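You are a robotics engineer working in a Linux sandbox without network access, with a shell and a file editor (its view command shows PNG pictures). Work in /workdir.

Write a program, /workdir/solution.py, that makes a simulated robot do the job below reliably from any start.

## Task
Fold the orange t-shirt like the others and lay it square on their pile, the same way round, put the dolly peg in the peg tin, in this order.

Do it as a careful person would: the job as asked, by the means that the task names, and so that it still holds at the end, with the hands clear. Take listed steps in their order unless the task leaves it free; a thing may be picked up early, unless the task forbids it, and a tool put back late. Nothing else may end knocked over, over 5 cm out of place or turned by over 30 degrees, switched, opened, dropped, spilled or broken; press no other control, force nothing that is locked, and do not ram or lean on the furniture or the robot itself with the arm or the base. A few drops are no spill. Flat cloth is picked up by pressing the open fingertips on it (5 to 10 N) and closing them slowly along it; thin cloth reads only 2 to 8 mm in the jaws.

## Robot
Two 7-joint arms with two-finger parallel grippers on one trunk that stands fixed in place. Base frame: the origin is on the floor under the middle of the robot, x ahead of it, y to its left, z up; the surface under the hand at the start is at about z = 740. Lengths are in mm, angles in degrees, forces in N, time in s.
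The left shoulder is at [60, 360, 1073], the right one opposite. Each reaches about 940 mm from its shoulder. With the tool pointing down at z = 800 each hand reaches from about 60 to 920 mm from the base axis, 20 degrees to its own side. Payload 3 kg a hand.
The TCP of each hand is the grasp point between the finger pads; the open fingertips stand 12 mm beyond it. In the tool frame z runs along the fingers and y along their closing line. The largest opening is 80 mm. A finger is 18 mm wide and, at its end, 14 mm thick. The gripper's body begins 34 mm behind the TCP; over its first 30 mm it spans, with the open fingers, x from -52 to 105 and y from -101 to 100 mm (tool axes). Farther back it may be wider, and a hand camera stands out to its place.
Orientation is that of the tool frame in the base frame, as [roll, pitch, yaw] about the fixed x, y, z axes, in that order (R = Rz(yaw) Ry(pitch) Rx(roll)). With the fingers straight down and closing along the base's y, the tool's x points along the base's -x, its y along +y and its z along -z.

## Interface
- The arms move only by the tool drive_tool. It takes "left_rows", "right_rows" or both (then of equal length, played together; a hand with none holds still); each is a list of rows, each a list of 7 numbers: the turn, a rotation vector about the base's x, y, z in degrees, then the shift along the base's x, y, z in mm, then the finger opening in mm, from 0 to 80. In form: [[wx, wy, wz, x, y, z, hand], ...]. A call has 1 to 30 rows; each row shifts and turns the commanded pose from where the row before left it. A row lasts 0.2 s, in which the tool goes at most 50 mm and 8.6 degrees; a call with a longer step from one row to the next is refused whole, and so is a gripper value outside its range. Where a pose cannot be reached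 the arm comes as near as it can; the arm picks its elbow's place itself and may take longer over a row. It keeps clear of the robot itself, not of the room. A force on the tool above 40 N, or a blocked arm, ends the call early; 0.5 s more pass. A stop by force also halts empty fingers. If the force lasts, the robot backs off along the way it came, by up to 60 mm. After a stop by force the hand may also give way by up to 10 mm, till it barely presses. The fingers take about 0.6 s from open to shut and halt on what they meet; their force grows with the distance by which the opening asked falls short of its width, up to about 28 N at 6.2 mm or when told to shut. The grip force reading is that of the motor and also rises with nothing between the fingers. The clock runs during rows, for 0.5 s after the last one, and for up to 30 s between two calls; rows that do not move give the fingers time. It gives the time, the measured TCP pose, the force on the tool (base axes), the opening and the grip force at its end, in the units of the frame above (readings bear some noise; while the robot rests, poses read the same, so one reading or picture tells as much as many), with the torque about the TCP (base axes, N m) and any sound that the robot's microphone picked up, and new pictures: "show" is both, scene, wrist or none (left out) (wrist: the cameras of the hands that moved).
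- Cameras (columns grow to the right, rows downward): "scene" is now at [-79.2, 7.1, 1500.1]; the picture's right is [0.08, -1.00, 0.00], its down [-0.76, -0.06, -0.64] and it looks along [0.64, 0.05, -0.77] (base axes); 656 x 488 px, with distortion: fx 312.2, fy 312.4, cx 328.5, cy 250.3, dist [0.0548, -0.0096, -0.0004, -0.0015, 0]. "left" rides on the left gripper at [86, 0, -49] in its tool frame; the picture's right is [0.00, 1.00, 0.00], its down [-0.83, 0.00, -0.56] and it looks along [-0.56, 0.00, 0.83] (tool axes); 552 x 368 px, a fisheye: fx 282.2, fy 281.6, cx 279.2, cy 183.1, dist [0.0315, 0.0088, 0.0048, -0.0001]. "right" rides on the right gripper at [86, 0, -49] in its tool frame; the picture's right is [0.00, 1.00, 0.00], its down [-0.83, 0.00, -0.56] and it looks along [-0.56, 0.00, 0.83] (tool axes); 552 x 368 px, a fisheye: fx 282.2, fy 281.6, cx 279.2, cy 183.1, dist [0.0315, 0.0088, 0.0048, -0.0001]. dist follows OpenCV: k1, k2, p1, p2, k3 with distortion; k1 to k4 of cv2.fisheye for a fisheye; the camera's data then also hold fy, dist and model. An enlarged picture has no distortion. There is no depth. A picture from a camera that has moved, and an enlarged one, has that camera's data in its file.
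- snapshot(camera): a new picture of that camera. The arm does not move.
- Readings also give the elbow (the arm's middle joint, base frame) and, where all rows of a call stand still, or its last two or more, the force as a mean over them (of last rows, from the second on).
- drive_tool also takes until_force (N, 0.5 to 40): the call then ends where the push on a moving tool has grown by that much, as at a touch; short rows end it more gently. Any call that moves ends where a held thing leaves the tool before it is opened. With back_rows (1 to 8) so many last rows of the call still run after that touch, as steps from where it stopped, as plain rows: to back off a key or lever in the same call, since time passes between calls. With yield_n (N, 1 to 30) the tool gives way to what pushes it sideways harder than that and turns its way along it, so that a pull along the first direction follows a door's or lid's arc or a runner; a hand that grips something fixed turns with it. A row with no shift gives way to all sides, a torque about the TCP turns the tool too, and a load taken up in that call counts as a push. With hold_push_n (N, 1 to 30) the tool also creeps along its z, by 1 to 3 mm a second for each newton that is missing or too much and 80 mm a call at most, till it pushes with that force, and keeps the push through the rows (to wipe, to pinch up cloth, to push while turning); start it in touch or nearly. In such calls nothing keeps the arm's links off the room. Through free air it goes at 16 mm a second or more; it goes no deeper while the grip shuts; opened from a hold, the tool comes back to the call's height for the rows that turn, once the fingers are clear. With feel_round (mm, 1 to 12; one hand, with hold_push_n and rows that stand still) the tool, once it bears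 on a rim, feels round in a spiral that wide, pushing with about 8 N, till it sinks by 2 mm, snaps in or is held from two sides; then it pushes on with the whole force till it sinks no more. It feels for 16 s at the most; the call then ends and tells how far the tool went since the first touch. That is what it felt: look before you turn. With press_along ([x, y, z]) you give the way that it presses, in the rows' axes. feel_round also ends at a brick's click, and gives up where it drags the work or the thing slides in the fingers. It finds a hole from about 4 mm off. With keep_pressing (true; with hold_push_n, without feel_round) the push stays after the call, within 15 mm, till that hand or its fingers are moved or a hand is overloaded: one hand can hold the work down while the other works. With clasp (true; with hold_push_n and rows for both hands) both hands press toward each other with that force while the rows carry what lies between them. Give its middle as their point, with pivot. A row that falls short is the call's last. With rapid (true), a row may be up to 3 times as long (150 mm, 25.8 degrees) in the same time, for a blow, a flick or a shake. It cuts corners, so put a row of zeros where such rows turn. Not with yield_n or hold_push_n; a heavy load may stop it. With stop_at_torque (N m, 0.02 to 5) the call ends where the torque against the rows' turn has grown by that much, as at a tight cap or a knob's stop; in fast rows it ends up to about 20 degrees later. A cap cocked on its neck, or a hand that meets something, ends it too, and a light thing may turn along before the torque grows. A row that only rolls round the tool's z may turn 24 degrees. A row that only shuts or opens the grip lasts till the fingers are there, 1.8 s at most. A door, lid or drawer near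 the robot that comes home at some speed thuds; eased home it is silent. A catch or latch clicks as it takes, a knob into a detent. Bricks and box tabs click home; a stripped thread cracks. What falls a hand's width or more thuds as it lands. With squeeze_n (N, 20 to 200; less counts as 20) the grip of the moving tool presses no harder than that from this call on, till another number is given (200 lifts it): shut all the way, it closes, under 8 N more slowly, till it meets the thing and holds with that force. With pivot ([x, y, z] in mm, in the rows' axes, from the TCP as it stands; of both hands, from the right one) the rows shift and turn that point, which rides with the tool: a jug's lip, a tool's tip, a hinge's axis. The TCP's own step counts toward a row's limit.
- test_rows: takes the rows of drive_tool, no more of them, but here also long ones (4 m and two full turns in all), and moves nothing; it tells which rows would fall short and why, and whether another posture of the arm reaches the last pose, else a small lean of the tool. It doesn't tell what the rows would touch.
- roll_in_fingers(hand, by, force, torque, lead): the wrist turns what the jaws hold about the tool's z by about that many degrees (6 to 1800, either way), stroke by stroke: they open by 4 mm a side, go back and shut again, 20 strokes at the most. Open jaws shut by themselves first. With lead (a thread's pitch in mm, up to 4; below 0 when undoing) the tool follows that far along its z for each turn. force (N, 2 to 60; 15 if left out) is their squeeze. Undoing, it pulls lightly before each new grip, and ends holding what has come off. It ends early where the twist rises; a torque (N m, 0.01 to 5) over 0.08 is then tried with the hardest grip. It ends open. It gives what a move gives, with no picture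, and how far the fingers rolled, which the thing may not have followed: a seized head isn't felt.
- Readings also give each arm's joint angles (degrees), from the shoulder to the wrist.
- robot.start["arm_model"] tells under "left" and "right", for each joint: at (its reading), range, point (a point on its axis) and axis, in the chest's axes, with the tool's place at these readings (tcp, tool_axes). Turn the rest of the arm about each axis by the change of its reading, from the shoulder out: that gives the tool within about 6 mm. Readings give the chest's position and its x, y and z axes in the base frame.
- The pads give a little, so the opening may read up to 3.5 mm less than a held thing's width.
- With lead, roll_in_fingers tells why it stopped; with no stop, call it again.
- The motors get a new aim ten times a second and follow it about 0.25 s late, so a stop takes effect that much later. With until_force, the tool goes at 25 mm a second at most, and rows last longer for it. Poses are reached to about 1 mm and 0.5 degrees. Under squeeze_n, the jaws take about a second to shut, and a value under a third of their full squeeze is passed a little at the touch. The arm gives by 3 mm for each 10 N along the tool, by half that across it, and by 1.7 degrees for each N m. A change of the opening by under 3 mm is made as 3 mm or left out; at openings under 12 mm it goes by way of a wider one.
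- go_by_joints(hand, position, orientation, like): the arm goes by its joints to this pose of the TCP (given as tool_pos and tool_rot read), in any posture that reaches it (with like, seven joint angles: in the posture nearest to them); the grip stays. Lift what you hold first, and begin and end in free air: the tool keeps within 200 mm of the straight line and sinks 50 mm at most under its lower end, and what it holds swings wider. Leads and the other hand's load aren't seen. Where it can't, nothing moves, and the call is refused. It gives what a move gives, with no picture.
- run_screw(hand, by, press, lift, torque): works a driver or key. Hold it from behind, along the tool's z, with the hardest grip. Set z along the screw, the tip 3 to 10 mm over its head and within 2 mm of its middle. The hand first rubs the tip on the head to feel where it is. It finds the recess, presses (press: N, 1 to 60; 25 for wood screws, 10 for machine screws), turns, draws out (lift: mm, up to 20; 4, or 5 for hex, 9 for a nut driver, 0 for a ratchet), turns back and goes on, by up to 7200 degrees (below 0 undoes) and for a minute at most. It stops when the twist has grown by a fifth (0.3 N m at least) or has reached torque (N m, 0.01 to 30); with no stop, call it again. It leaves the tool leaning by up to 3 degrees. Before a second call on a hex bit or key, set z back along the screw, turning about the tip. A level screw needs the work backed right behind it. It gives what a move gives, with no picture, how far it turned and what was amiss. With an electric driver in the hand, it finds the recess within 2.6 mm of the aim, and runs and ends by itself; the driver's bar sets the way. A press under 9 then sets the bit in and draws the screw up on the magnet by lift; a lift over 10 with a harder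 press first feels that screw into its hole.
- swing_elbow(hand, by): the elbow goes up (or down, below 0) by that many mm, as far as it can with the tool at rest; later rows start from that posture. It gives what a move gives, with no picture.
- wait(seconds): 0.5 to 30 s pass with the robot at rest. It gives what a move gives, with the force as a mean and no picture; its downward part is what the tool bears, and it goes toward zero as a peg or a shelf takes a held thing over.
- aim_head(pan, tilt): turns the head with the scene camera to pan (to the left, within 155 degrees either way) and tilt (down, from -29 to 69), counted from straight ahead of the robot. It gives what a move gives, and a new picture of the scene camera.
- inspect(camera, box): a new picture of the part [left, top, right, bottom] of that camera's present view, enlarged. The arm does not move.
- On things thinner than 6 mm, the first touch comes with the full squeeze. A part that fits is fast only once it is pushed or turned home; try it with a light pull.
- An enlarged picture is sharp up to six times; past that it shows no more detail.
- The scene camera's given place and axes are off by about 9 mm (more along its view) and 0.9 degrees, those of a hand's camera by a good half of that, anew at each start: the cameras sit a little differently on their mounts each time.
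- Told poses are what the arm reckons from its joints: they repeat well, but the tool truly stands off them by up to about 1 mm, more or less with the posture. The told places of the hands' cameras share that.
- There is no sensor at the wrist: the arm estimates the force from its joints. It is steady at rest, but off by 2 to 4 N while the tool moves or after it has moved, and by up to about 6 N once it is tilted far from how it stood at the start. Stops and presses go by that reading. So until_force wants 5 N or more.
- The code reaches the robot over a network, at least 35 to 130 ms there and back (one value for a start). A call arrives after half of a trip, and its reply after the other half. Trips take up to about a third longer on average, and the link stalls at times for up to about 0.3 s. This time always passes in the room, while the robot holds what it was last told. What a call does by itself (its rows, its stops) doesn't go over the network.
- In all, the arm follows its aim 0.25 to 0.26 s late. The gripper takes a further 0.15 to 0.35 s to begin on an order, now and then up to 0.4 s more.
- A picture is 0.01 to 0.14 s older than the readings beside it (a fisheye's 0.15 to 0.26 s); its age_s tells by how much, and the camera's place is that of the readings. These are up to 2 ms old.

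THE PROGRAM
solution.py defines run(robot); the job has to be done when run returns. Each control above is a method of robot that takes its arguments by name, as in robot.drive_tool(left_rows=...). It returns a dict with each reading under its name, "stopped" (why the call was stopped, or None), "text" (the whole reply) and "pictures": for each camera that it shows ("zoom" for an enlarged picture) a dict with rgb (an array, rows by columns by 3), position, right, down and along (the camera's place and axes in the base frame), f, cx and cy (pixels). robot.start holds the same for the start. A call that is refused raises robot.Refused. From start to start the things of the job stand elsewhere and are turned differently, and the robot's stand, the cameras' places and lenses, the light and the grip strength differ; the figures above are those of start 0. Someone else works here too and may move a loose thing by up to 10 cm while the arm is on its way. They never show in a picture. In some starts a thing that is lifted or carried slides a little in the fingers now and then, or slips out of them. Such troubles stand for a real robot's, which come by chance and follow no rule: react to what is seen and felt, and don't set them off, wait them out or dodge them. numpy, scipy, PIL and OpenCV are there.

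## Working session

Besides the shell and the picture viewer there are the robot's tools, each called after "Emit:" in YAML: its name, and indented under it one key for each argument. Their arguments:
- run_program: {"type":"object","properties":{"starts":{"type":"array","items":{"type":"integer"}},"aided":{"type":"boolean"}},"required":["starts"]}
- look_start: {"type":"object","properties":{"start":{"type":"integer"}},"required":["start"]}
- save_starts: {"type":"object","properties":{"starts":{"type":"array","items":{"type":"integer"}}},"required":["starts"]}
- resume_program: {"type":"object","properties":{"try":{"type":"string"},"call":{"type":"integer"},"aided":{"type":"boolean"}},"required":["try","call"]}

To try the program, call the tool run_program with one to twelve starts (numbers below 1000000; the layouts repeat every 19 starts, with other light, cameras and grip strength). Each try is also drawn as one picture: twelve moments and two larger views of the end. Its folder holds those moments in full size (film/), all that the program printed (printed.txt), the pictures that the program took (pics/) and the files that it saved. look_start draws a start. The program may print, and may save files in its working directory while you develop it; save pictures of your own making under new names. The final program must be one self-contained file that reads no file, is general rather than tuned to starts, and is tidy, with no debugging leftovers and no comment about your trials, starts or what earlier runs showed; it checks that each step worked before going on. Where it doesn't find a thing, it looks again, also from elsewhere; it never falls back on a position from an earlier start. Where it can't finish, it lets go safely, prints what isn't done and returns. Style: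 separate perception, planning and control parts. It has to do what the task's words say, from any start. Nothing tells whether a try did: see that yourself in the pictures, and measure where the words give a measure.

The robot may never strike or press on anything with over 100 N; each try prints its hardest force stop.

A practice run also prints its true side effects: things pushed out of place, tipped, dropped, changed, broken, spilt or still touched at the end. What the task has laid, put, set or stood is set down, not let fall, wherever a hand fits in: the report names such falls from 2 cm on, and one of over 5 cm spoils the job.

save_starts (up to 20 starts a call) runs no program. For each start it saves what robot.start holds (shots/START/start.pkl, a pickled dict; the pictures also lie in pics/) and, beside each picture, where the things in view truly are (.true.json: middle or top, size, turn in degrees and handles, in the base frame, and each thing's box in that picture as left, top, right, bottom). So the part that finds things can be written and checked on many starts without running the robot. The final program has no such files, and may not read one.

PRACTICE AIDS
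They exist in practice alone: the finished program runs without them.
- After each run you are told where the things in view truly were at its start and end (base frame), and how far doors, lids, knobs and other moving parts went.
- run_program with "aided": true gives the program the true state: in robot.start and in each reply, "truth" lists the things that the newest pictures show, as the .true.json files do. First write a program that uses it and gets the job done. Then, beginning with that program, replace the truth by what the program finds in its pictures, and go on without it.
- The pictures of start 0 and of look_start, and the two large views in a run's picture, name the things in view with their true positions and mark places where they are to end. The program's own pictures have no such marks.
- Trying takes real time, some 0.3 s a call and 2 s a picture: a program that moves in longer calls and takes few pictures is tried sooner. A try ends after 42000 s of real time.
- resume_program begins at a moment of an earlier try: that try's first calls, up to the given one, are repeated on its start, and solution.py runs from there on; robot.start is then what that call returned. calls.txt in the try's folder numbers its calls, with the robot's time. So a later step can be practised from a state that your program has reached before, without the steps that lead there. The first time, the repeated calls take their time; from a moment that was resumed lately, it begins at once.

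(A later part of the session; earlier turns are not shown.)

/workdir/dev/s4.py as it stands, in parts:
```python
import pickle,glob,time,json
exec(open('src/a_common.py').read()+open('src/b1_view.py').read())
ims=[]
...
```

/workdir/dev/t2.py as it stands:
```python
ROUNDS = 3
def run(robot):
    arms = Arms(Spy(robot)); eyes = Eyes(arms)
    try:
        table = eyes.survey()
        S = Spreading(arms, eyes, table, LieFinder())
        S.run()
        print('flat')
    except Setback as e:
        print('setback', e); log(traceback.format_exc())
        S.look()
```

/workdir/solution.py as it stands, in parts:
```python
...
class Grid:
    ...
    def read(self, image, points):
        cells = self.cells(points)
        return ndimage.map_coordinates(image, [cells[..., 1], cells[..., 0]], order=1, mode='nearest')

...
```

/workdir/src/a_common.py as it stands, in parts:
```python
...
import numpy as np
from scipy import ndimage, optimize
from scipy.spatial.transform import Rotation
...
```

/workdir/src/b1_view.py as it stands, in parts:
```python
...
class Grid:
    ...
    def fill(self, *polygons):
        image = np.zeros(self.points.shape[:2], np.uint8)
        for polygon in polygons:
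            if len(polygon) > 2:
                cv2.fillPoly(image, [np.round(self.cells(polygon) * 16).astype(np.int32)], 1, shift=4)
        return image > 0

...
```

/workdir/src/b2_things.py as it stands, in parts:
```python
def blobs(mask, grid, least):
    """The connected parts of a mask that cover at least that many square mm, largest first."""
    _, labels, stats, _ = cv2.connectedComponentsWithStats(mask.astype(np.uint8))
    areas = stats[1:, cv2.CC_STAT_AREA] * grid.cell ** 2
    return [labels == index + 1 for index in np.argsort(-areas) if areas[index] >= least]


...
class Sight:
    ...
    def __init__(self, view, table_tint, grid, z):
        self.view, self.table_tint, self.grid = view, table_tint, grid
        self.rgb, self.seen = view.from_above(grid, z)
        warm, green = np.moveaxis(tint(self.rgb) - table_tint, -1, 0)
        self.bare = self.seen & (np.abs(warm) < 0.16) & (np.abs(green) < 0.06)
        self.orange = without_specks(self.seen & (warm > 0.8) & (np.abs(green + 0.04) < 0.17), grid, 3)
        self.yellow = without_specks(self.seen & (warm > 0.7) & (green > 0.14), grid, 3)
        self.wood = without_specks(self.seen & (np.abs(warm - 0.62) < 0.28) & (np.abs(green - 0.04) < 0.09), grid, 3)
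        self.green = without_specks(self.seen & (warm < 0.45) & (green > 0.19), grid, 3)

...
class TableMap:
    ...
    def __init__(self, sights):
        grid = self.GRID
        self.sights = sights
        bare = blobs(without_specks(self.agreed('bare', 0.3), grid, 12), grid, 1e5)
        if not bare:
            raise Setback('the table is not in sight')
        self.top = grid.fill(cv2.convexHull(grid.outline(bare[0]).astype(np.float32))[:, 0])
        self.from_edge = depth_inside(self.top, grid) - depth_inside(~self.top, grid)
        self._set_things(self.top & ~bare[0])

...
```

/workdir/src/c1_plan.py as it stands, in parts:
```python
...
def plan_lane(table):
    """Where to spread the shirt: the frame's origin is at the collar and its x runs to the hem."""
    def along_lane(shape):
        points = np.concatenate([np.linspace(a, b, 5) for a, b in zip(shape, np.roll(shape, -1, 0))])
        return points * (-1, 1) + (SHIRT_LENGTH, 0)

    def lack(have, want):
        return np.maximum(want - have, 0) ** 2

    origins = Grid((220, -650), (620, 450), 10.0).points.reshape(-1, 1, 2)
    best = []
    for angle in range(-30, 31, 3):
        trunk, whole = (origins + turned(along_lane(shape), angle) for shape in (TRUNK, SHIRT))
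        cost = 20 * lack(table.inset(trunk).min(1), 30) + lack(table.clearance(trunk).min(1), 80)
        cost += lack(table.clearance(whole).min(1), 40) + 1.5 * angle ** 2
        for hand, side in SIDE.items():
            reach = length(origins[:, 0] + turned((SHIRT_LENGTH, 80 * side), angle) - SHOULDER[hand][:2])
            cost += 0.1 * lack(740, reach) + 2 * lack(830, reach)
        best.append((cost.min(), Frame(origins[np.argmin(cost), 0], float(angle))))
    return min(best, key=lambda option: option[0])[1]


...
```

View /workdir/pics/a.png

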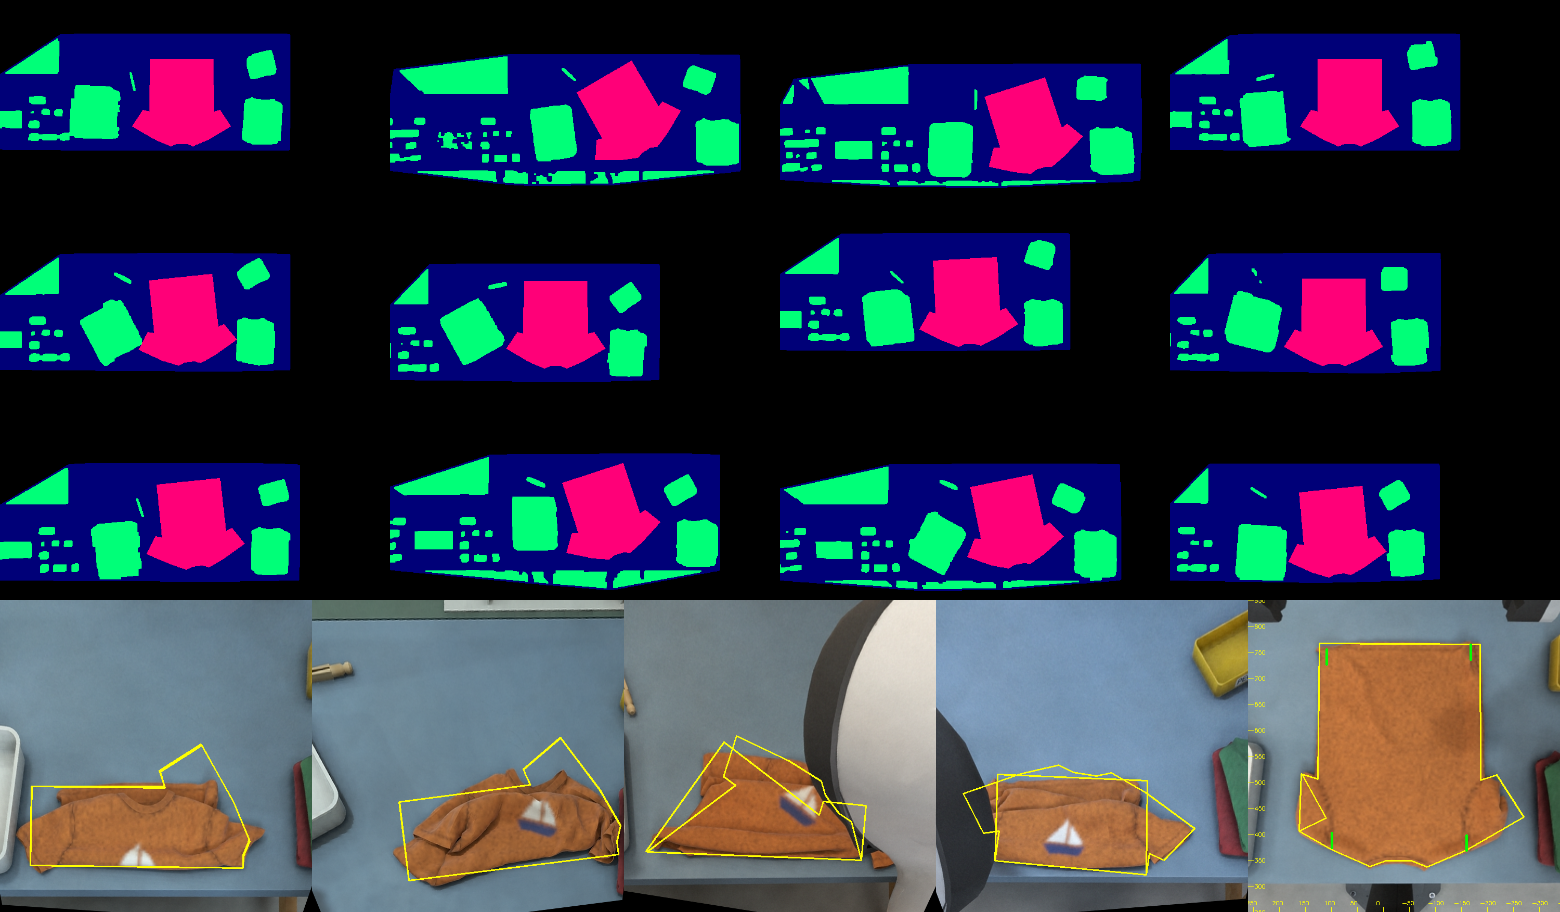

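```bash
cd /workdir && python - <<'E'
s=open('src/b2_things.py').read()
s=s.replace("""        self.bare = self.seen & (np.abs(warm) < 0.16) & (np.abs(green) < 0.06)
""","""        self.grey = self.rgb.mean(-1)
        self.bare = self.seen & (np.abs(warm) < 0.16) & (np.abs(green) < 0.06)
        if self.bare.any():
            self.bare &= self.grey > 0.45 * np.median(self.grey[self.bare])
""")
open('src/b2_things.py','w').write(s)
E
python dev/s5.py | head -12
cat > dev/mk.sh <<'E'
cd /workdir; cat src/*.py dev/hook.py $1 > solution.py; python -m py_compile solution.py; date
E
sh dev/mk.sh dev/t2.py
```

```text
runs/019_start2 Frame(origin=array([420., -10.]), angle=0.0) [846, 840] 1.1
runs/019_start3 Frame(origin=array([ 380., -380.]), angle=27.0) [820, 751] 1.1
runs/019_start4 Frame(origin=array([ 300., -410.]), angle=18.0) [842, 678] 1.0
runs/019_start6 Frame(origin=array([420., -10.]), angle=0.0) [846, 840] 1.0
runs/019_start8 Frame(origin=array([ 370., -100.]), angle=27.0) [688, 829] 1.0
runs/019_start9 Frame(origin=array([310.,  70.]), angle=0.0) [716, 769] 1.0
runs/019_start10 Frame(origin=array([420., -40.]), angle=3.0) [844, 841] 1.0
runs/019_start11 Frame(origin=array([320.,  80.]), angle=0.0) [723, 783] 1.0
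runs/019_start13 Frame(origin=array([290., -90.]), angle=3.0) [746, 702] 1.1
runs/019_start15 Frame(origin=array([ 380., -240.]), angle=15.0) [828, 777] 1.0
runs/019_start16 Frame(origin=array([ 320., -300.]), angle=12.0) [830, 706] 1.0
runs/019_start17 Frame(origin=array([280.,  50.]), angle=6.0) [670, 760] 1.0
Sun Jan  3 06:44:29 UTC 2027
```

View /workdir/pics/a.png

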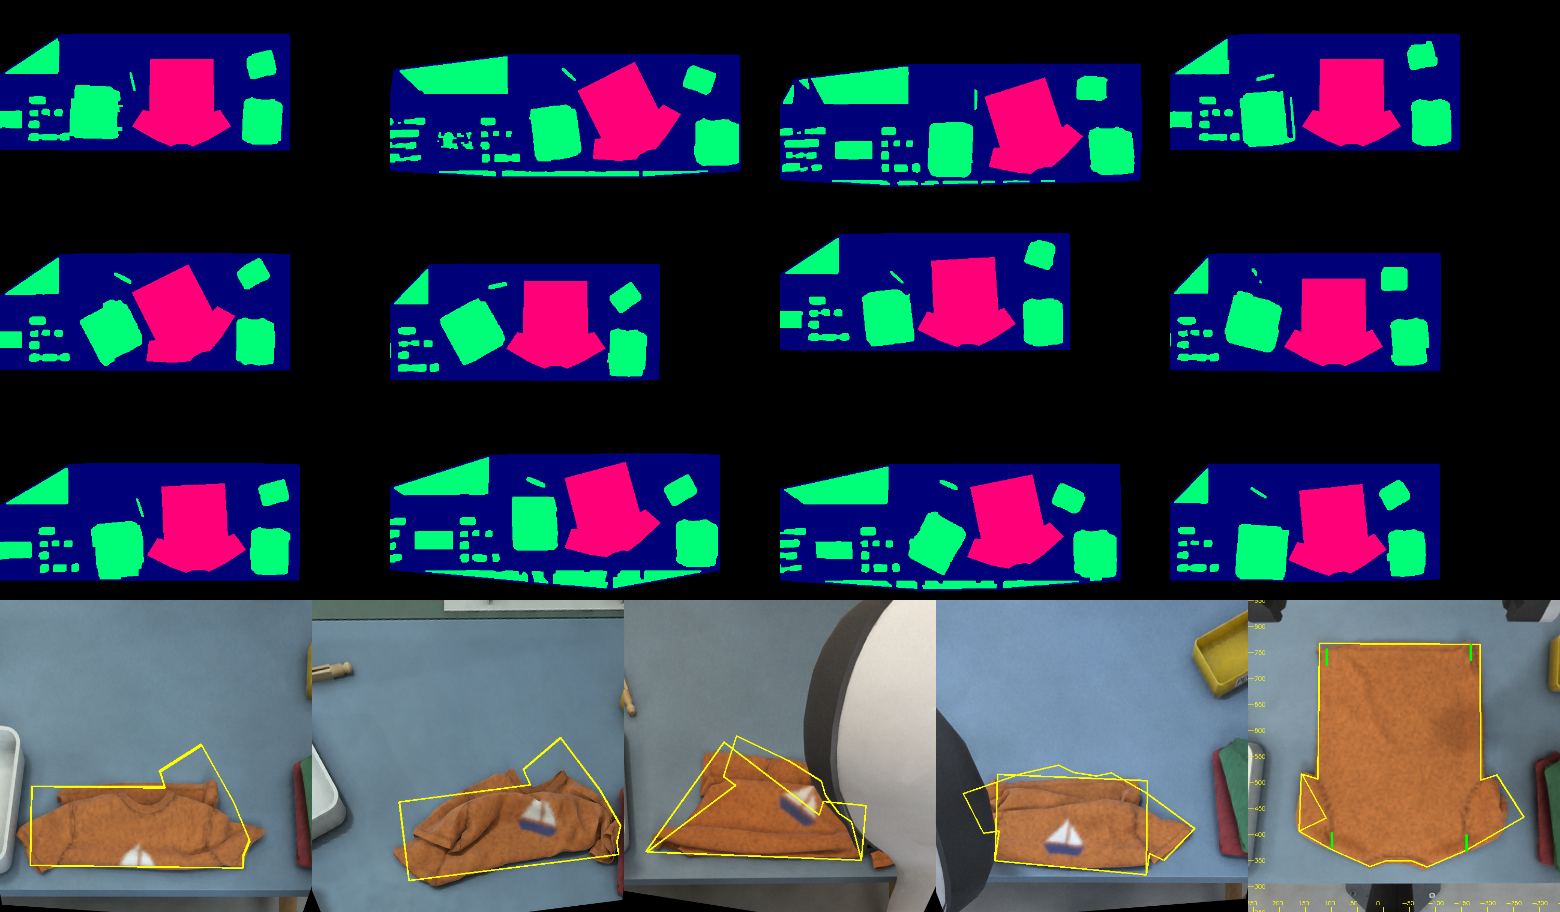

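```bash
cd /workdir && python - <<'E'
s=open('src/b2_things.py').read()
s=s.replace("""        if self.bare.any():
            self.bare &= self.grey > 0.45 * np.median(self.grey[self.bare])
""","").replace("        self.grey = self.rgb.mean(-1)\n","")
s=s.replace("""        self.top = grid.fill(cv2.convexHull(grid.outline(bare[0]).astype(np.float32))[:, 0])
""","""        rows = np.flatnonzero(bare[0].any(1))
        near = grid.points[rows, bare[0][rows].argmax(1)]
        slope, offset = stats.siegelslopes(near[:, 0], near[:, 1])
        outline = grid.outline(bare[0] & (grid.points @ (1, -slope) >= offset))
        self.top = grid.fill(cv2.convexHull(outline.astype(np.float32))[:, 0])
""").replace("_, labels, stats, _ =","_, labels, sizes, _ =").replace("areas = stats[","areas = sizes[")
open('src/b2_things.py','w').write(s)
s=open('src/a_common.py').read()
s=s.replace("ndimage, optimize","ndimage, optimize, stats")
open('src/a_common.py','w').write(s)
s=open('src/c1_plan.py').read()
s=s.replace("1.5 * angle ** 2","2.5 * angle ** 2")
open('src/c1_plan.py','w').write(s)
E
python dev/s5.py | head -12; sh dev/mk.sh dev/t2.py
```

```text
runs/019_start2 Frame(origin=array([420., -10.]), angle=0.0) [846, 840] 1.0
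runs/019_start3 Frame(origin=array([ 350., -370.]), angle=24.0) [812, 726] 1.0
runs/019_start4 Frame(origin=array([ 290., -420.]), angle=18.0) [841, 668] 0.9
runs/019_start6 Frame(origin=array([420.,   0.]), angle=0.0) [843, 843] 1.0
runs/019_start8 Frame(origin=array([340., -50.]), angle=3.0) [774, 762] 0.9
runs/019_start9 Frame(origin=array([310.,  70.]), angle=0.0) [716, 769] 0.9
runs/019_start10 Frame(origin=array([430., -60.]), angle=6.0) [847, 853] 1.0
runs/019_start11 Frame(origin=array([330.,  80.]), angle=0.0) [733, 792] 1.0
runs/019_start13 Frame(origin=array([280., -80.]), angle=0.0) [747, 685] 1.0
runs/019_start15 Frame(origin=array([ 340., -230.]), angle=12.0) [807, 736] 1.0
runs/019_start16 Frame(origin=array([ 290., -300.]), angle=12.0) [806, 676] 1.1
runs/019_start17 Frame(origin=array([310.,  60.]), angle=3.0) [708, 778] 1.0
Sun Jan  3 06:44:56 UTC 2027
```

Emit:
run_program:
  starts: [0,2,3,4,8,9,10,15]
  aided: true

```text
start 0: the program ran to its end; ended at 139 s after 40 calls; force stops 1, the hardest at 40 N; side effects: wf tee is still touched; picture: runs/020_start0/film.png
truly, at the start (base frame, mm): orange t-shirt middle [475.0, 360.0, 770.0], its own corners (two of the hem, then the upper outer ends) [[449.0, 379.0, 746.0], [436.0, 357.0, 746.0], [477.0, 269.0, 745.0], [394.0, 445.0, 745.0]], the middle of its top edge [497.0, 403.0, 745.0], 25% lying open; dolly peg middle [739.0, 318.0, 748.0], turned -33.0 degrees; peg tin top [719.0, -389.0, 744.0], turned -93.0 degrees; shallow laundry basket middle [461.0, 349.0, 765.0], turned -97.0 degrees; yellow two-by-two brick middle [366.0, 569.0, 752.0], turned 94.0 degrees; blue two-by-two brick middle [483.0, 601.0, 752.0], turned 87.0 degrees; blue two-by-four brick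 middle [364.0, 646.0, 752.0], turned -91.0 degrees; clear blue two-by-two brick middle [486.0, 664.0, 752.0], turned -94.0 degrees; yellow two-by-two brick middle [426.0, 721.0, 752.0], turned -92.0 degrees; yellow two-by-two brick middle [364.0, 720.0, 752.0], turned 86.0 degrees; black two-by-two brick middle [482.0, 723.0, 752.0], turned 94.0 degrees; red two-by-four brick middle [546.0, 704.0, 752.0], turned 91.0 degrees
truly, at the end (base frame, mm): orange t-shirt middle [604.0, -18.0, 746.0], its own corners (two of the hem, then the upper outer ends) [[389.0, 136.0, 741.0], [392.0, -151.0, 742.0], [702.0, -177.0, 749.0], [700.0, 156.0, 741.0]], the middle of its top edge [804.0, -28.0, 751.0], 90% lying open; dolly peg middle [739.0, 318.0, 748.0], turned -33.0 degrees; peg tin top [719.0, -389.0, 744.0], turned -93.0 degrees; shallow laundry basket middle [461.0, 349.0, 765.0], turned -97.0 degrees; yellow two-by-two brick middle [366.0, 569.0, 752.0], turned 94.0 degrees
setback stopped in row 7 (right hand): the force on the tool passed its limit at 40 N (the readings are from after the stop); the commanded pose is now the measured one

start 2: the program ran to its end; ended at 179 s after 52 calls; force stops 0; side effects: none; picture: runs/020_start2/film.png
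truly, at the start (base frame, mm): orange t-shirt middle [596.0, 415.0, 770.0], its own corners (two of the hem, then the upper outer ends) [[568.0, 432.0, 746.0], [556.0, 409.0, 746.0], [604.0, 325.0, 745.0], [508.0, 494.0, 745.0]], the middle of its top edge [614.0, 460.0, 745.0], 25% lying open; dolly peg middle [740.0, 235.0, 748.0], turned -168.0 degrees; peg tin top [815.0, -405.0, 744.0], turned -77.0 degrees; shallow laundry basket middle [582.0, 403.0, 765.0], turned -93.0 degrees; yellow two-by-two brick middle [466.0, 570.0, 752.0], turned 94.0 degrees; blue two-by-two brick middle [583.0, 601.0, 752.0], turned 87.0 degrees; folded green t-shirt middle [545.0, -406.0, 771.0], turned -93.0 degrees; blue two-by-four brick middle [464.0, 646.0, 752.0], turned -91.0 degrees; folded red t-shirt middle [555.0, -405.0, 750.0], turned -95.0 degrees
truly, at the end (base frame, mm): orange t-shirt middle [692.0, -6.0, 746.0], its own corners (two of the hem, then the upper outer ends) [[488.0, 157.0, 742.0], [486.0, -121.0, 742.0], [750.0, -204.0, 751.0], [796.0, 171.0, 741.0]], the middle of its top edge [848.0, -31.0, 751.0], 88% lying open; dolly peg middle [740.0, 235.0, 748.0], turned -168.0 degrees; peg tin top [815.0, -405.0, 744.0], turned -77.0 degrees; blue two-by-four brick middle [464.0, 646.0, 752.0], turned -91.0 degrees; yellow two-by-two brick middle [466.0, 570.0, 752.0], turned 94.0 degrees; yellow two-by-two brick middle [464.0, 721.0, 752.0], turned 86.0 degrees; yellow two-by-two brick middle [526.0, 721.0, 752.0], turned -92.0 degrees; blue two-by-two brick middle [583.0, 601.0, 752.0], turned 87.0 degrees; clear blue two-by-two brick middle [586.0, 664.0, 752.0], turned -94.0 degrees; black two-by-two brick middle [582.0, 723.0, 752.0], turned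 94.0 degrees
setback the shirt does not come to lie flat

start 3: the program ran to its end; ended at 179 s after 52 calls; force stops 0; side effects: none; picture: runs/020_start3/film.png
truly, at the start (base frame, mm): orange t-shirt middle [499.0, 87.0, 770.0], its own corners (two of the hem, then the upper outer ends) [[468.0, 99.0, 746.0], [461.0, 74.0, 746.0], [523.0, 0.0, 745.0], [397.0, 148.0, 745.0]], the middle of its top edge [508.0, 134.0, 745.0], 25% lying open; dolly peg middle [774.0, 2.0, 748.0], turned -132.0 degrees; peg tin top [745.0, -639.0, 744.0], turned -110.0 degrees; shallow laundry basket middle [488.0, 73.0, 765.0], turned -82.0 degrees; blue two-by-two brick middle [483.0, 301.0, 752.0], turned 87.0 degrees; clear blue two-by-two brick middle [486.0, 364.0, 752.0], turned -94.0 degrees; red two-by-four brick middle [545.0, 404.0, 752.0], turned 91.0 degrees; black two-by-two brick middle [482.0, 423.0, 752.0], turned 94.0 degrees; yellow two-by-two brick middle [366.0, 270.0, 752.0], turned 94.0 degrees; leaflet middle [774.0, 515.0, 873.0], turned -90.0 degrees
truly, at the end (base frame, mm): orange t-shirt middle [597.0, -273.0, 749.0], its own corners (two of the hem, then the upper outer ends) [[357.0, -228.0, 742.0], [515.0, -412.0, 742.0], [738.0, -404.0, 742.0], [559.0, -135.0, 769.0]], the middle of its top edge [715.0, -213.0, 744.0], 74% lying open; dolly peg middle [774.0, 2.0, 748.0], turned -132.0 degrees; peg tin top [745.0, -639.0, 744.0], turned -110.0 degrees; grey base plate middle [451.0, 577.0, 745.0], turned 90.0 degrees; yellow two-by-two brick middle [364.0, 421.0, 752.0], turned 86.0 degrees; yellow two-by-two brick middle [426.0, 421.0, 752.0], turned -92.0 degrees; black two-by-two brick middle [482.0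, 423.0, 752.0], turned 94.0 degrees; blue two-by-four brick middle [364.0, 346.0, 752.0], turned -91.0 degrees; clear blue two-by-two brick middle [486.0, 364.0, 752.0], turned -94.0 degrees; red two-by-four brick middle [545.0, 404.0, 752.0], turned 91.0 degrees
setback the shirt does not come to lie flat

start 4: the program ran to its end; ended at 58 s after 18 calls; force stops 1, the hardest at 48 N; side effects: none; picture: runs/020_start4/film.png
truly, at the start (base frame, mm): orange t-shirt middle [424.0, 53.0, 770.0], its own corners (two of the hem, then the upper outer ends) [[396.0, 70.0, 746.0], [385.0, 47.0, 746.0], [434.0, -37.0, 745.0], [335.0, 131.0, 745.0]], the middle of its top edge [441.0, 99.0, 745.0], 25% lying open; dolly peg middle [650.0, -79.0, 748.0], turned -1.0 degrees; peg tin top [698.0, -649.0, 744.0], turned -93.0 degrees; shallow laundry basket middle [411.0, 41.0, 765.0], turned -91.0 degrees; peg tin middle [698.0, -649.0, 755.0], turned -93.0 degrees; blue two-by-two brick middle [433.0, 251.0, 752.0], turned 87.0 degrees; folded green t-shirt middle [401.0, -739.0, 771.0], turned -87.0 degrees; folded red t-shirt middle [412.0, -734.0, 750.0], turned -89.0 degrees; yellow two-by-two brick middle [316.0, 219.0, 752.0], turned 94.0 degrees
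truly, at the end (base frame, mm): orange t-shirt middle [538.0, -315.0, 761.0], its own corners (two of the hem, then the upper outer ends) [[511.0, -260.0, 749.0], [451.0, -293.0, 741.0], [374.0, -358.0, 741.0], [470.0, -274.0, 741.0]], the middle of its top edge [547.0, -386.0, 742.0], 31% lying open; dolly peg middle [650.0, -79.0, 748.0], turned -1.0 degrees; peg tin top [698.0, -649.0, 744.0], turned -93.0 degrees; grey base plate middle [401.0, 527.0, 745.0], turned 90.0 degrees; yellow two-by-two brick middle [314.0, 370.0, 752.0], turned 86.0 degrees; yellow two-by-two brick middle [376.0, 371.0, 752.0], turned -92.0 degrees; black two-by-two brick middle [432.0, 373.0, 752.0], turned 94.0 degrees; blue two-by-four brick middle [314.0, 296.0, 752.0], turned -91.0 degrees; red two-by-four brick middle [496.0, 354.0, 752.0], turned 91.0 degrees; clear blue two-by-two brick middle [436.0, 314.0, 752.0], turned -94.0 degrees
setback stopped in row 6 (right hand): the force on the tool passed its limit at 48 N (the readings are from after the stop); the commanded pose is now the measured one

start 8: the program ran to its end; ended at 168 s after 52 calls; force stops 0; side effects: none; picture: runs/020_start8/film.png
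truly, at the start (base frame, mm): orange t-shirt middle [494.0, 347.0, 770.0], its own corners (two of the hem, then the upper outer ends) [[461.0, 349.0, 746.0], [462.0, 323.0, 746.0], [545.0, 273.0, 745.0], [378.0, 373.0, 745.0]], the middle of its top edge [487.0, 395.0, 745.0], 25% lying open; dolly peg middle [754.0, 283.0, 748.0], turned -119.0 degrees; peg tin top [770.0, -360.0, 744.0], turned -61.0 degrees; shallow laundry basket middle [488.0, 330.0, 765.0], turned -63.0 degrees; yellow two-by-two brick middle [366.0, 569.0, 752.0], turned 94.0 degrees; blue two-by-two brick middle [483.0, 601.0, 752.0], turned 87.0 degrees
truly, at the end (base frame, mm): orange t-shirt middle [559.0, -37.0, 746.0], its own corners (two of the hem, then the upper outer ends) [[758.0, 138.0, 748.0], [799.0, -147.0, 751.0], [549.0, -209.0, 742.0], [461.0, 83.0, 741.0]], the middle of its top edge [356.0, -77.0, 742.0], 86% lying open; dolly peg middle [754.0, 283.0, 748.0], turned -119.0 degrees; peg tin top [770.0, -360.0, 744.0], turned -61.0 degrees; blue two-by-four brick middle [364.0, 646.0, 752.0], turned -91.0 degrees; yellow two-by-two brick middle [366.0, 569.0, 752.0], turned 94.0 degrees; yellow two-by-two brick middle [364.0, 720.0, 752.0], turned 86.0 degrees; yellow two-by-two brick middle [426.0, 721.0, 752.0], turned -92.0 degrees; blue two-by-two brick middle [483.0, 601.0, 752.0], turned 87.0 degrees; clear blue two-by-two brick middle [486.0, 664.0, 752.0], turned -94.0 degrees; black two-by-two brick middle [482.0, 723.0, 752.0], turned 94.0 degrees; red two-by-four brick middle [546.0, 704.0, 752.0], turned 91.0 degrees; grey base plate middle [451.0, 877.0, 745.0], turned 90.0 degrees
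setback the shirt does not come to lie flat

start 9: the program ran to its end; ended at 215 s after 64 calls; force stops 0; side effects: none; picture: runs/020_start9/film.png
truly, at the start (base frame, mm): orange t-shirt middle [500.0, 490.0, 770.0], its own corners (two of the hem, then the upper outer ends) [[467.0, 490.0, 746.0], [469.0, 464.0, 746.0], [553.0, 417.0, 745.0], [383.0, 512.0, 745.0]], the middle of its top edge [492.0, 537.0, 745.0], 25% lying open; dolly peg middle [718.0, 358.0, 748.0], turned 101.0 degrees; peg tin top [659.0, -276.0, 744.0], turned -54.0 degrees; shallow laundry basket middle [494.0, 472.0, 765.0], turned -61.0 degrees; leaflet middle [936.0, -75.0, 873.0], turned 90.0 degrees; peg tin middle [659.0, -276.0, 755.0], turned -54.0 degrees; yellow two-by-two brick middle [316.0, 669.0, 752.0], turned 94.0 degrees; blue two-by-two brick middle [433.0, 701.0, 752.0], turned 87.0 degrees; folded green t-shirt middle [393.0, -287.0, 771.0], turned -91.0 degrees
truly, at the end (base frame, mm): orange t-shirt middle [568.0, 71.0, 747.0], its own corners (two of the hem, then the upper outer ends) [[384.0, 231.0, 745.0], [366.0, -27.0, 742.0], [609.0, -150.0, 744.0], [686.0, 223.0, 741.0]], the middle of its top edge [695.0, 36.0, 754.0], 81% lying open; dolly peg middle [718.0, 358.0, 748.0], turned 101.0 degrees; peg tin top [659.0, -276.0, 744.0], turned -54.0 degrees; yellow two-by-two brick middle [316.0, 669.0, 752.0], turned 94.0 degrees; blue two-by-four brick middle [314.0, 746.0, 752.0], turned -91.0 degrees; blue two-by-two brick middle [433.0, 701.0, 752.0], turned 87.0 degrees; yellow two-by-two brick middle [314.0, 820.0, 752.0], turned 86.0 degrees; clear blue two-by-two brick middle [436.0, 764.0, 752.0], turned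 -94.0 degrees; yellow two-by-two brick middle [376.0, 821.0, 752.0], turned -92.0 degrees; black two-by-two brick middle [432.0, 823.0, 752.0], turned 94.0 degrees; shallow laundry basket middle [494.0, 472.0, 765.0], turned -61.0 degrees; red two-by-four brick middle [496.0, 804.0, 752.0], turned 91.0 degrees
setback the shirt does not come to lie flat

start 10: the program ran to its end; ended at 202 s after 58 calls; force stops 0; side effects: none; picture: runs/020_start10/film.png
truly, at the start (base frame, mm): orange t-shirt middle [567.0, 354.0, 770.0], its own corners (two of the hem, then the upper outer ends) [[537.0, 368.0, 746.0], [529.0, 343.0, 746.0], [588.0, 266.0, 745.0], [469.0, 420.0, 745.0]], the middle of its top edge [578.0, 401.0, 745.0], 25% lying open; dolly peg middle [760.0, 307.0, 748.0], turned 47.0 degrees; peg tin top [864.0, -400.0, 744.0], turned -108.0 degrees; shallow laundry basket middle [555.0, 341.0, 765.0], turned -84.0 degrees; yellow two-by-two brick middle [466.0, 569.0, 752.0], turned 94.0 degrees; folded green t-shirt middle [540.0, -413.0, 771.0], turned -89.0 degrees; folded red t-shirt middle [550.0, -409.0, 750.0], turned -91.0 degrees; blue two-by-two brick middle [583.0, 601.0, 752.0], turned 87.0 degrees; blue two-by-four brick middle [464.0, 646.0, 752.0], turned -91.0 degrees
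truly, at the end (base frame, mm): orange t-shirt middle [804.0, 24.0, 750.0], its own corners (two of the hem, then the upper outer ends) [[737.0, 239.0, 747.0], [665.0, -40.0, 742.0], [871.0, -231.0, 741.0], [813.0, 205.0, 756.0]], the middle of its top edge [748.0, -23.0, 746.0], 46% lying open; dolly peg middle [760.0, 307.0, 748.0], turned 47.0 degrees; peg tin top [864.0, -400.0, 744.0], turned -108.0 degrees; blue two-by-four brick middle [464.0, 646.0, 752.0], turned -91.0 degrees; yellow two-by-two brick middle [466.0, 569.0, 752.0], turned 94.0 degrees; yellow two-by-two brick middle [464.0, 720.0, 752.0], turned 86.0 degrees; yellow two-by-two brick middle [526.0, 721.0, 752.0], turned -92.0 degrees; blue two-by-two brick middle [583.0, 601.0, 752.0], turned 87.0 degrees; clear blue two-by-two brick middle [586.0, 664.0, 752.0], turned -94.0 degrees; black two-by-two brick middle [582.0, 723.0, 752.0], turned 94.0 degrees
setback the shirt does not come to lie flat

start 15: the program ran to its end; ended at 140 s after 40 calls; force stops 1, the hardest at 42 N; side effects: wf tee is still touched; picture: runs/020_start15/film.png
truly, at the start (base frame, mm): orange t-shirt middle [542.0, 176.0, 770.0], its own corners (two of the hem, then the upper outer ends) [[513.0, 193.0, 746.0], [503.0, 169.0, 746.0], [554.0, 87.0, 745.0], [450.0, 251.0, 745.0]], the middle of its top edge [558.0, 222.0, 745.0], 25% lying open; dolly peg middle [736.0, 169.0, 748.0], turned 68.0 degrees; peg tin top [693.0, -548.0, 744.0], turned -60.0 degrees; shallow laundry basket middle [529.0, 164.0, 765.0], turned -89.0 degrees; blue two-by-two brick middle [483.0, 401.0, 752.0], turned 87.0 degrees; yellow two-by-two brick middle [366.0, 370.0, 752.0], turned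 94.0 degrees; clear blue two-by-two brick middle [486.0, 464.0, 752.0], turned -94.0 degrees; blue two-by-four brick middle [364.0, 446.0, 752.0], turned -91.0 degrees
truly, at the end (base frame, mm): orange t-shirt middle [626.0, -188.0, 747.0], its own corners (two of the hem, then the upper outer ends) [[393.0, -78.0, 746.0], [469.0, -321.0, 742.0], [702.0, -364.0, 749.0], [697.0, 19.0, 741.0]], the middle of its top edge [735.0, -201.0, 753.0], 79% lying open; dolly peg middle [736.0, 169.0, 748.0], turned 68.0 degrees; peg tin top [693.0, -548.0, 744.0], turned -60.0 degrees; shallow laundry basket middle [529.0, 164.0, 765.0], turned -89.0 degrees
setback stopped in row 6 (right hand): the force on the tool passed its limit at 42 N (the readings are from after the stop); the commanded pose is now the measured one
```

```bash
cd /workdir && cut -c1-210 runs/020_start0/log.txt | tail -n +6; tail -1 runs/020_start9/log.txt | cut -c1-50;  grep -h '^t=' runs/020_start9/log.txt | tail -1 | cut -c1-20; cat > dev/rows.py <<'E'
import sys,glob,cv2,numpy as np
# rows.py run width first last [starts]
run,w,a,b=sys.argv[1],int(sys.argv[2]),int(sys.argv[3]),int(sys.argv[4])
ds=sorted(glob.glob(f'runs/{run}_*'),key=lambda s:int(s.split('start')[1]))
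if sys.argv[5:]: ds=[f'runs/{run}_start{s}' for s in sys.argv[5:]]
rows=[]
for d in ds:
    fs=sorted(glob.glob(d+'/o*.jpg')); fs=fs[a-1:b] if a>0 else fs[a:]
    row=np.zeros((w,w*(b-a+1 if a>0 else -a),3),np.uint8)
    for j,f in enumerate(fs):
        im=cv2.imread(f); n=len(im)//12; im=cv2.resize(im[n:-n,n:-n],(w,w),interpolation=cv2.INTER_AREA)
        lab=d.split('start')[1]+':'+f[-6:-4]
        cv2.putText(im,lab,(3,12),0,0.42,(0,0,0),3);cv2.putText(im,lab,(3,12),0,0.42,(255,255,255),1)
        row[:,j*w:j*w+w]=im
    rows.append(row)
cv2.imwrite('pics/a.png',np.vstack(rows))
E
python dev/rows.py 020 260 2 8
```

```text
MOUNTS {'left': [-1.911, 5.806, -4.221, -0.223, -0.076, -0.145], 'right': [0.136, -3.942, 0.506, 0.248, 0.16, -0.056]} {'left': [-0.312, 0.044], 'right': [-0.232, 0.036]}
  LANE [330, -30] 0.0
t=22/26 look.look.travel l[410, 348, 1060, -165, -23, -6] f[1, 0, 0] w80.0 g0 r[290, -620, 1041, 141, 0, 0] f[0, 0, 1] w80.0 g0 
LOOK 1 call 7 [[449, 379, 746], [436, 357, 746], [477, 269, 745], [394, 445, 745]] [497, 403, 745] 0.25 818.0
t=29/38 fetch.travel l[467, 357, 796, 0, 0, 0] f[0, 2, 0] w40.1 g0 
t=30/59 fetch l[467, 357, 795, 0, 0, 0] f[0, 1, 1] w4.0 g12 
t=36/130 fetch.carry l[310, 10, 1180, -90, 0, 0] f[0, 2, -1] w3.4 g28 
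t=40/176 fetch.carry l[710, 10, 796, -90, 0, 0] f[0, 0, 3] w3.4 g28 
t=42/200 _run_code.fetch.release l[734, 10, 864, -90, 0, 0] f[1, 0, 1] w59.7 g0 
t=47/204 look.look.travel l[289, 620, 1040, -90, 0, 0] f[0, 1, 1] w59.7 g0 r[506, 12, 1179, 135, -17, 17] f[0, -1, 1] w80.0 g0 
LOOK 2 call 14 [[592, 44, 748], [529, 46, 742], [434, 21, 741], [563, 54, 741]] [583, -75, 742] 0.31 807.0
  LANE [330, -30] 0.0
t=52/212 pinch.pinch.travel r[438, 28, 760, 50, -4, 3] f[0, 0, 1] w40.1 g0 
t=54/230 take_tip.pinch.pinch r[451, 18, 754, 50, -4, 3] f[-2, 2, 7] w2.5 g28 
t=58/257 take_far_ends.carry r[579, 120, 1288, 50, -10, -9] f[0, 0, -1] w2.5 g27 
t=63/283 take_far_ends.carry r[480, -350, 940, 51, 0, 0] f[0, 1, 2] w2.5 g28 
t=67/314 look.look.travel l[550, 1, 1081, -90, 0, -24] f[1, 1, 0] w79.6 g0 
LOOK 3 call 20 [[590, 73, 745], [502, -107, 755], [475, -355, 926], [509, -21, 741]] [485, -261, 753] 0.33 939.0
t=72/344 pinch.pinch.travel l[586, 63, 759, -22, 2, 5] f[2, 0, 2] w39.7 g0 
t=74/361 take_tip.pinch.pinch l[581, 47, 754, -22, 2, 5] f[1, 2, 8] w2.5 g28 
t=77/384 spread.carry l[369, 168, 1217, -8, 0, 0] f[1, 1, 0] w2.5 g28 r[370, -227, 1220, 65, 0, 0] f[1, 0, -1] w2.5 g28 
t=80/404 spread.carry l[370, 230, 1220, -8, 0, 0] f[1, -1, 0] w2.5 g28 r[370, -290, 1219, 65, 0, 0] f[1, 2, -1] w2.5 g28 
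t=85/446 spread.carry l[744, 232, 772, -8, 0, 0] f[-1, 0, 1] w2.5 g28 r[744, -272, 772, 65, 0, 0] f[0, 0, 0] w2.5 g28 
t=88/469 _run_code.spread.release l[769, 233, 841, -8, 0, 0] f[0, 0, 1] w28.5 g0 r[768, -273, 840, 65, 0, 0] f[0, 1, 1] w27.6 g0 
t=92/475 look.look.travel l[290, 620, 1039, -8, 0, 0] f[1, 1, 0] w28.5 g0 r[563, 26, 1181, 75, 6, 23] f[0, 1, 0] w80.0 g0 
LOOK 4 call 28 [[752, 235, 756], [558, 13, 757], [747, -271, 761], [468, 93, 746]] [555, -149, 742] 0.64 773.0
  LANE [330, -30] 3.0
  FIT False [ 653.5 -235.9   96.2    0.9    0.8    0.  1000. ] 0.93 0.84 misfit 0.396 area 94076.0 print False
  FIT True [ 876.2  115.7  217.7    1.     1.   140.1 -116.5] 0.97 0.99 misfit 0.040 area 94076.0 print False
t=100/495 pinch.pinch.travel l[496, -13, 757, -52, -4, -3] f[1, 1, 0] w40.5 g0 r[654, -223, 757, -52, -4, -3] f[0, 0, 0] w40.1 g0 
t=103/521 take_one_end.pinch.pinch l[509, -3, 755, -52, -4, -3] f[-1, 0, 4] w2.5 g28 r[668, -213, 754, -52, -4, -3] f[-2, 0, 6] w2.5 g24 
t=107/563 spread.carry l[363, 98, 1218, -86, 0, 0] f[1, 0, 1] w2.5 g28 r[375, -152, 1219, -66, 0, 0] f[0, 0, -1] w2.5 g24 
t=109/583 spread.carry l[362, 125, 1218, -86, 0, 0] f[0, -4, 0] w2.5 g28 r[378, -181, 1220, -71, 0, 0] f[0, 3, 1] w2.5 g24 stopped in row 7 (right hand): the force on the tool changed by as much as was asked; t
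t=114/639 spread.carry l[737, 138, 773, -86, 0, 0] f[0, 0, 1] w2.5 g28 r[752, -154, 772, -83, 0, 0] f[0, 1, 1] w2.5 g24 
t=120/703 _run_code.spread.release l[761, 139, 840, -86, 0, 0] f[0, 0, 0] w28.3 g0 r[776, -153, 840, -83, 0, 0] f[0, 0, 0] w28.5 g0 
t=125/706 look.look.travel l[291, 620, 1041, -86, 0, 0] f[0, 0, 1] w28.3 g0 r[577, -71, 1179, -60, 12, -21] f[0, 0, -1] w80.0 g0 
LOOK 5 call 36 [[382, 134, 742], [404, -136, 742], [703, -177, 749], [700, 156, 741]] [805, -28, 751] 0.9 775.0
  LANE [330, -40] 3.0
  FIT False [ 381.7  -18.9    1.9    1.     1.     0.  1000. ] 0.99 0.96 misfit 0.049 area 135195.0 print True
  FIT True [380.7 -21.3   2.2   1.    1.   93.7 177.2] 0.99 0.97 misfit 0.044 area 135195.0 print True
t=134/717 pinch.pinch.travel l[382, 125, 756, -88, -5, -6] f[-1, 0, 1] w40.5 g0 r[396, -132, 757, 92, -5, 0] f[-2, -1, 2] w40.1 g0 
t=136/734 take_one_end.pinch.pinch l[391, 126, 755, -88, -5, -6] f[1, 2, 2] w4.4 g2 r[404, -133, 755, 92, -5, 0] f[-1, 0, 5] w7.2 g3 stopped in row 7 (right hand): the force on the tool passed its limit at 40 N
Traceback (most recent call last):
  File "solution.py", line 913, in run
    S.run()
    ~~~~~^^
  File "solution.py", line 726, in run
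    elif not self.take_one_end(cloth, flat, flat_misfit):
             ~~~~~~~~~~~~~~~~~^^^^^^^^^^^^^^^^^^^^^^^^^^
  File "solution.py", line 790, in take_one_end
    self.arms.pinch(pinches)
    ~~~~~~~~~~~~~~~^^^^^^^^^
  File "solution.py", line 892, in pinch
    _pinch(self, pinches, **k)
    ~~~~~~^^^^^^^^^^^^^^^^^^^^
  File "solution.py", line 635, in pinch
    self.drive({hand: [[0.0] * 6 + [pinch.width]] * 3
    ~~~~~~~~~~^^^^^^^^^^^^^^^^^^^^^^^^^^^^^^^^^^^^^^^
  File "solution.py", line 836, in drive
    _drive(self, steps, **o)
    ~~~~~~^^^^^^^^^^^^^^^^^^
  File "solution.py", line 589, in drive
    raise Setback(self.reading['stopped'])
<run_path>.Setback: stopped in row 7 (right hand): the force on the tool passed its limit at 40 N (the readings are from after the stop); the commanded pose is now the measured one

t=139/760 look.look.travel r[546, 30, 1179, 90, 0, 24] f[0, 0, 1] w80.0 g0 
LOOK 6 call 40 [[389, 136, 741], [392, -151, 742], [702, -177, 749], [700, 156, 741]] [804, -28, 751] 0.9 774.0
  LANE [350, -70] 0.0
  LANE [290, 80] -3.0
t=215/1210 look.look
```

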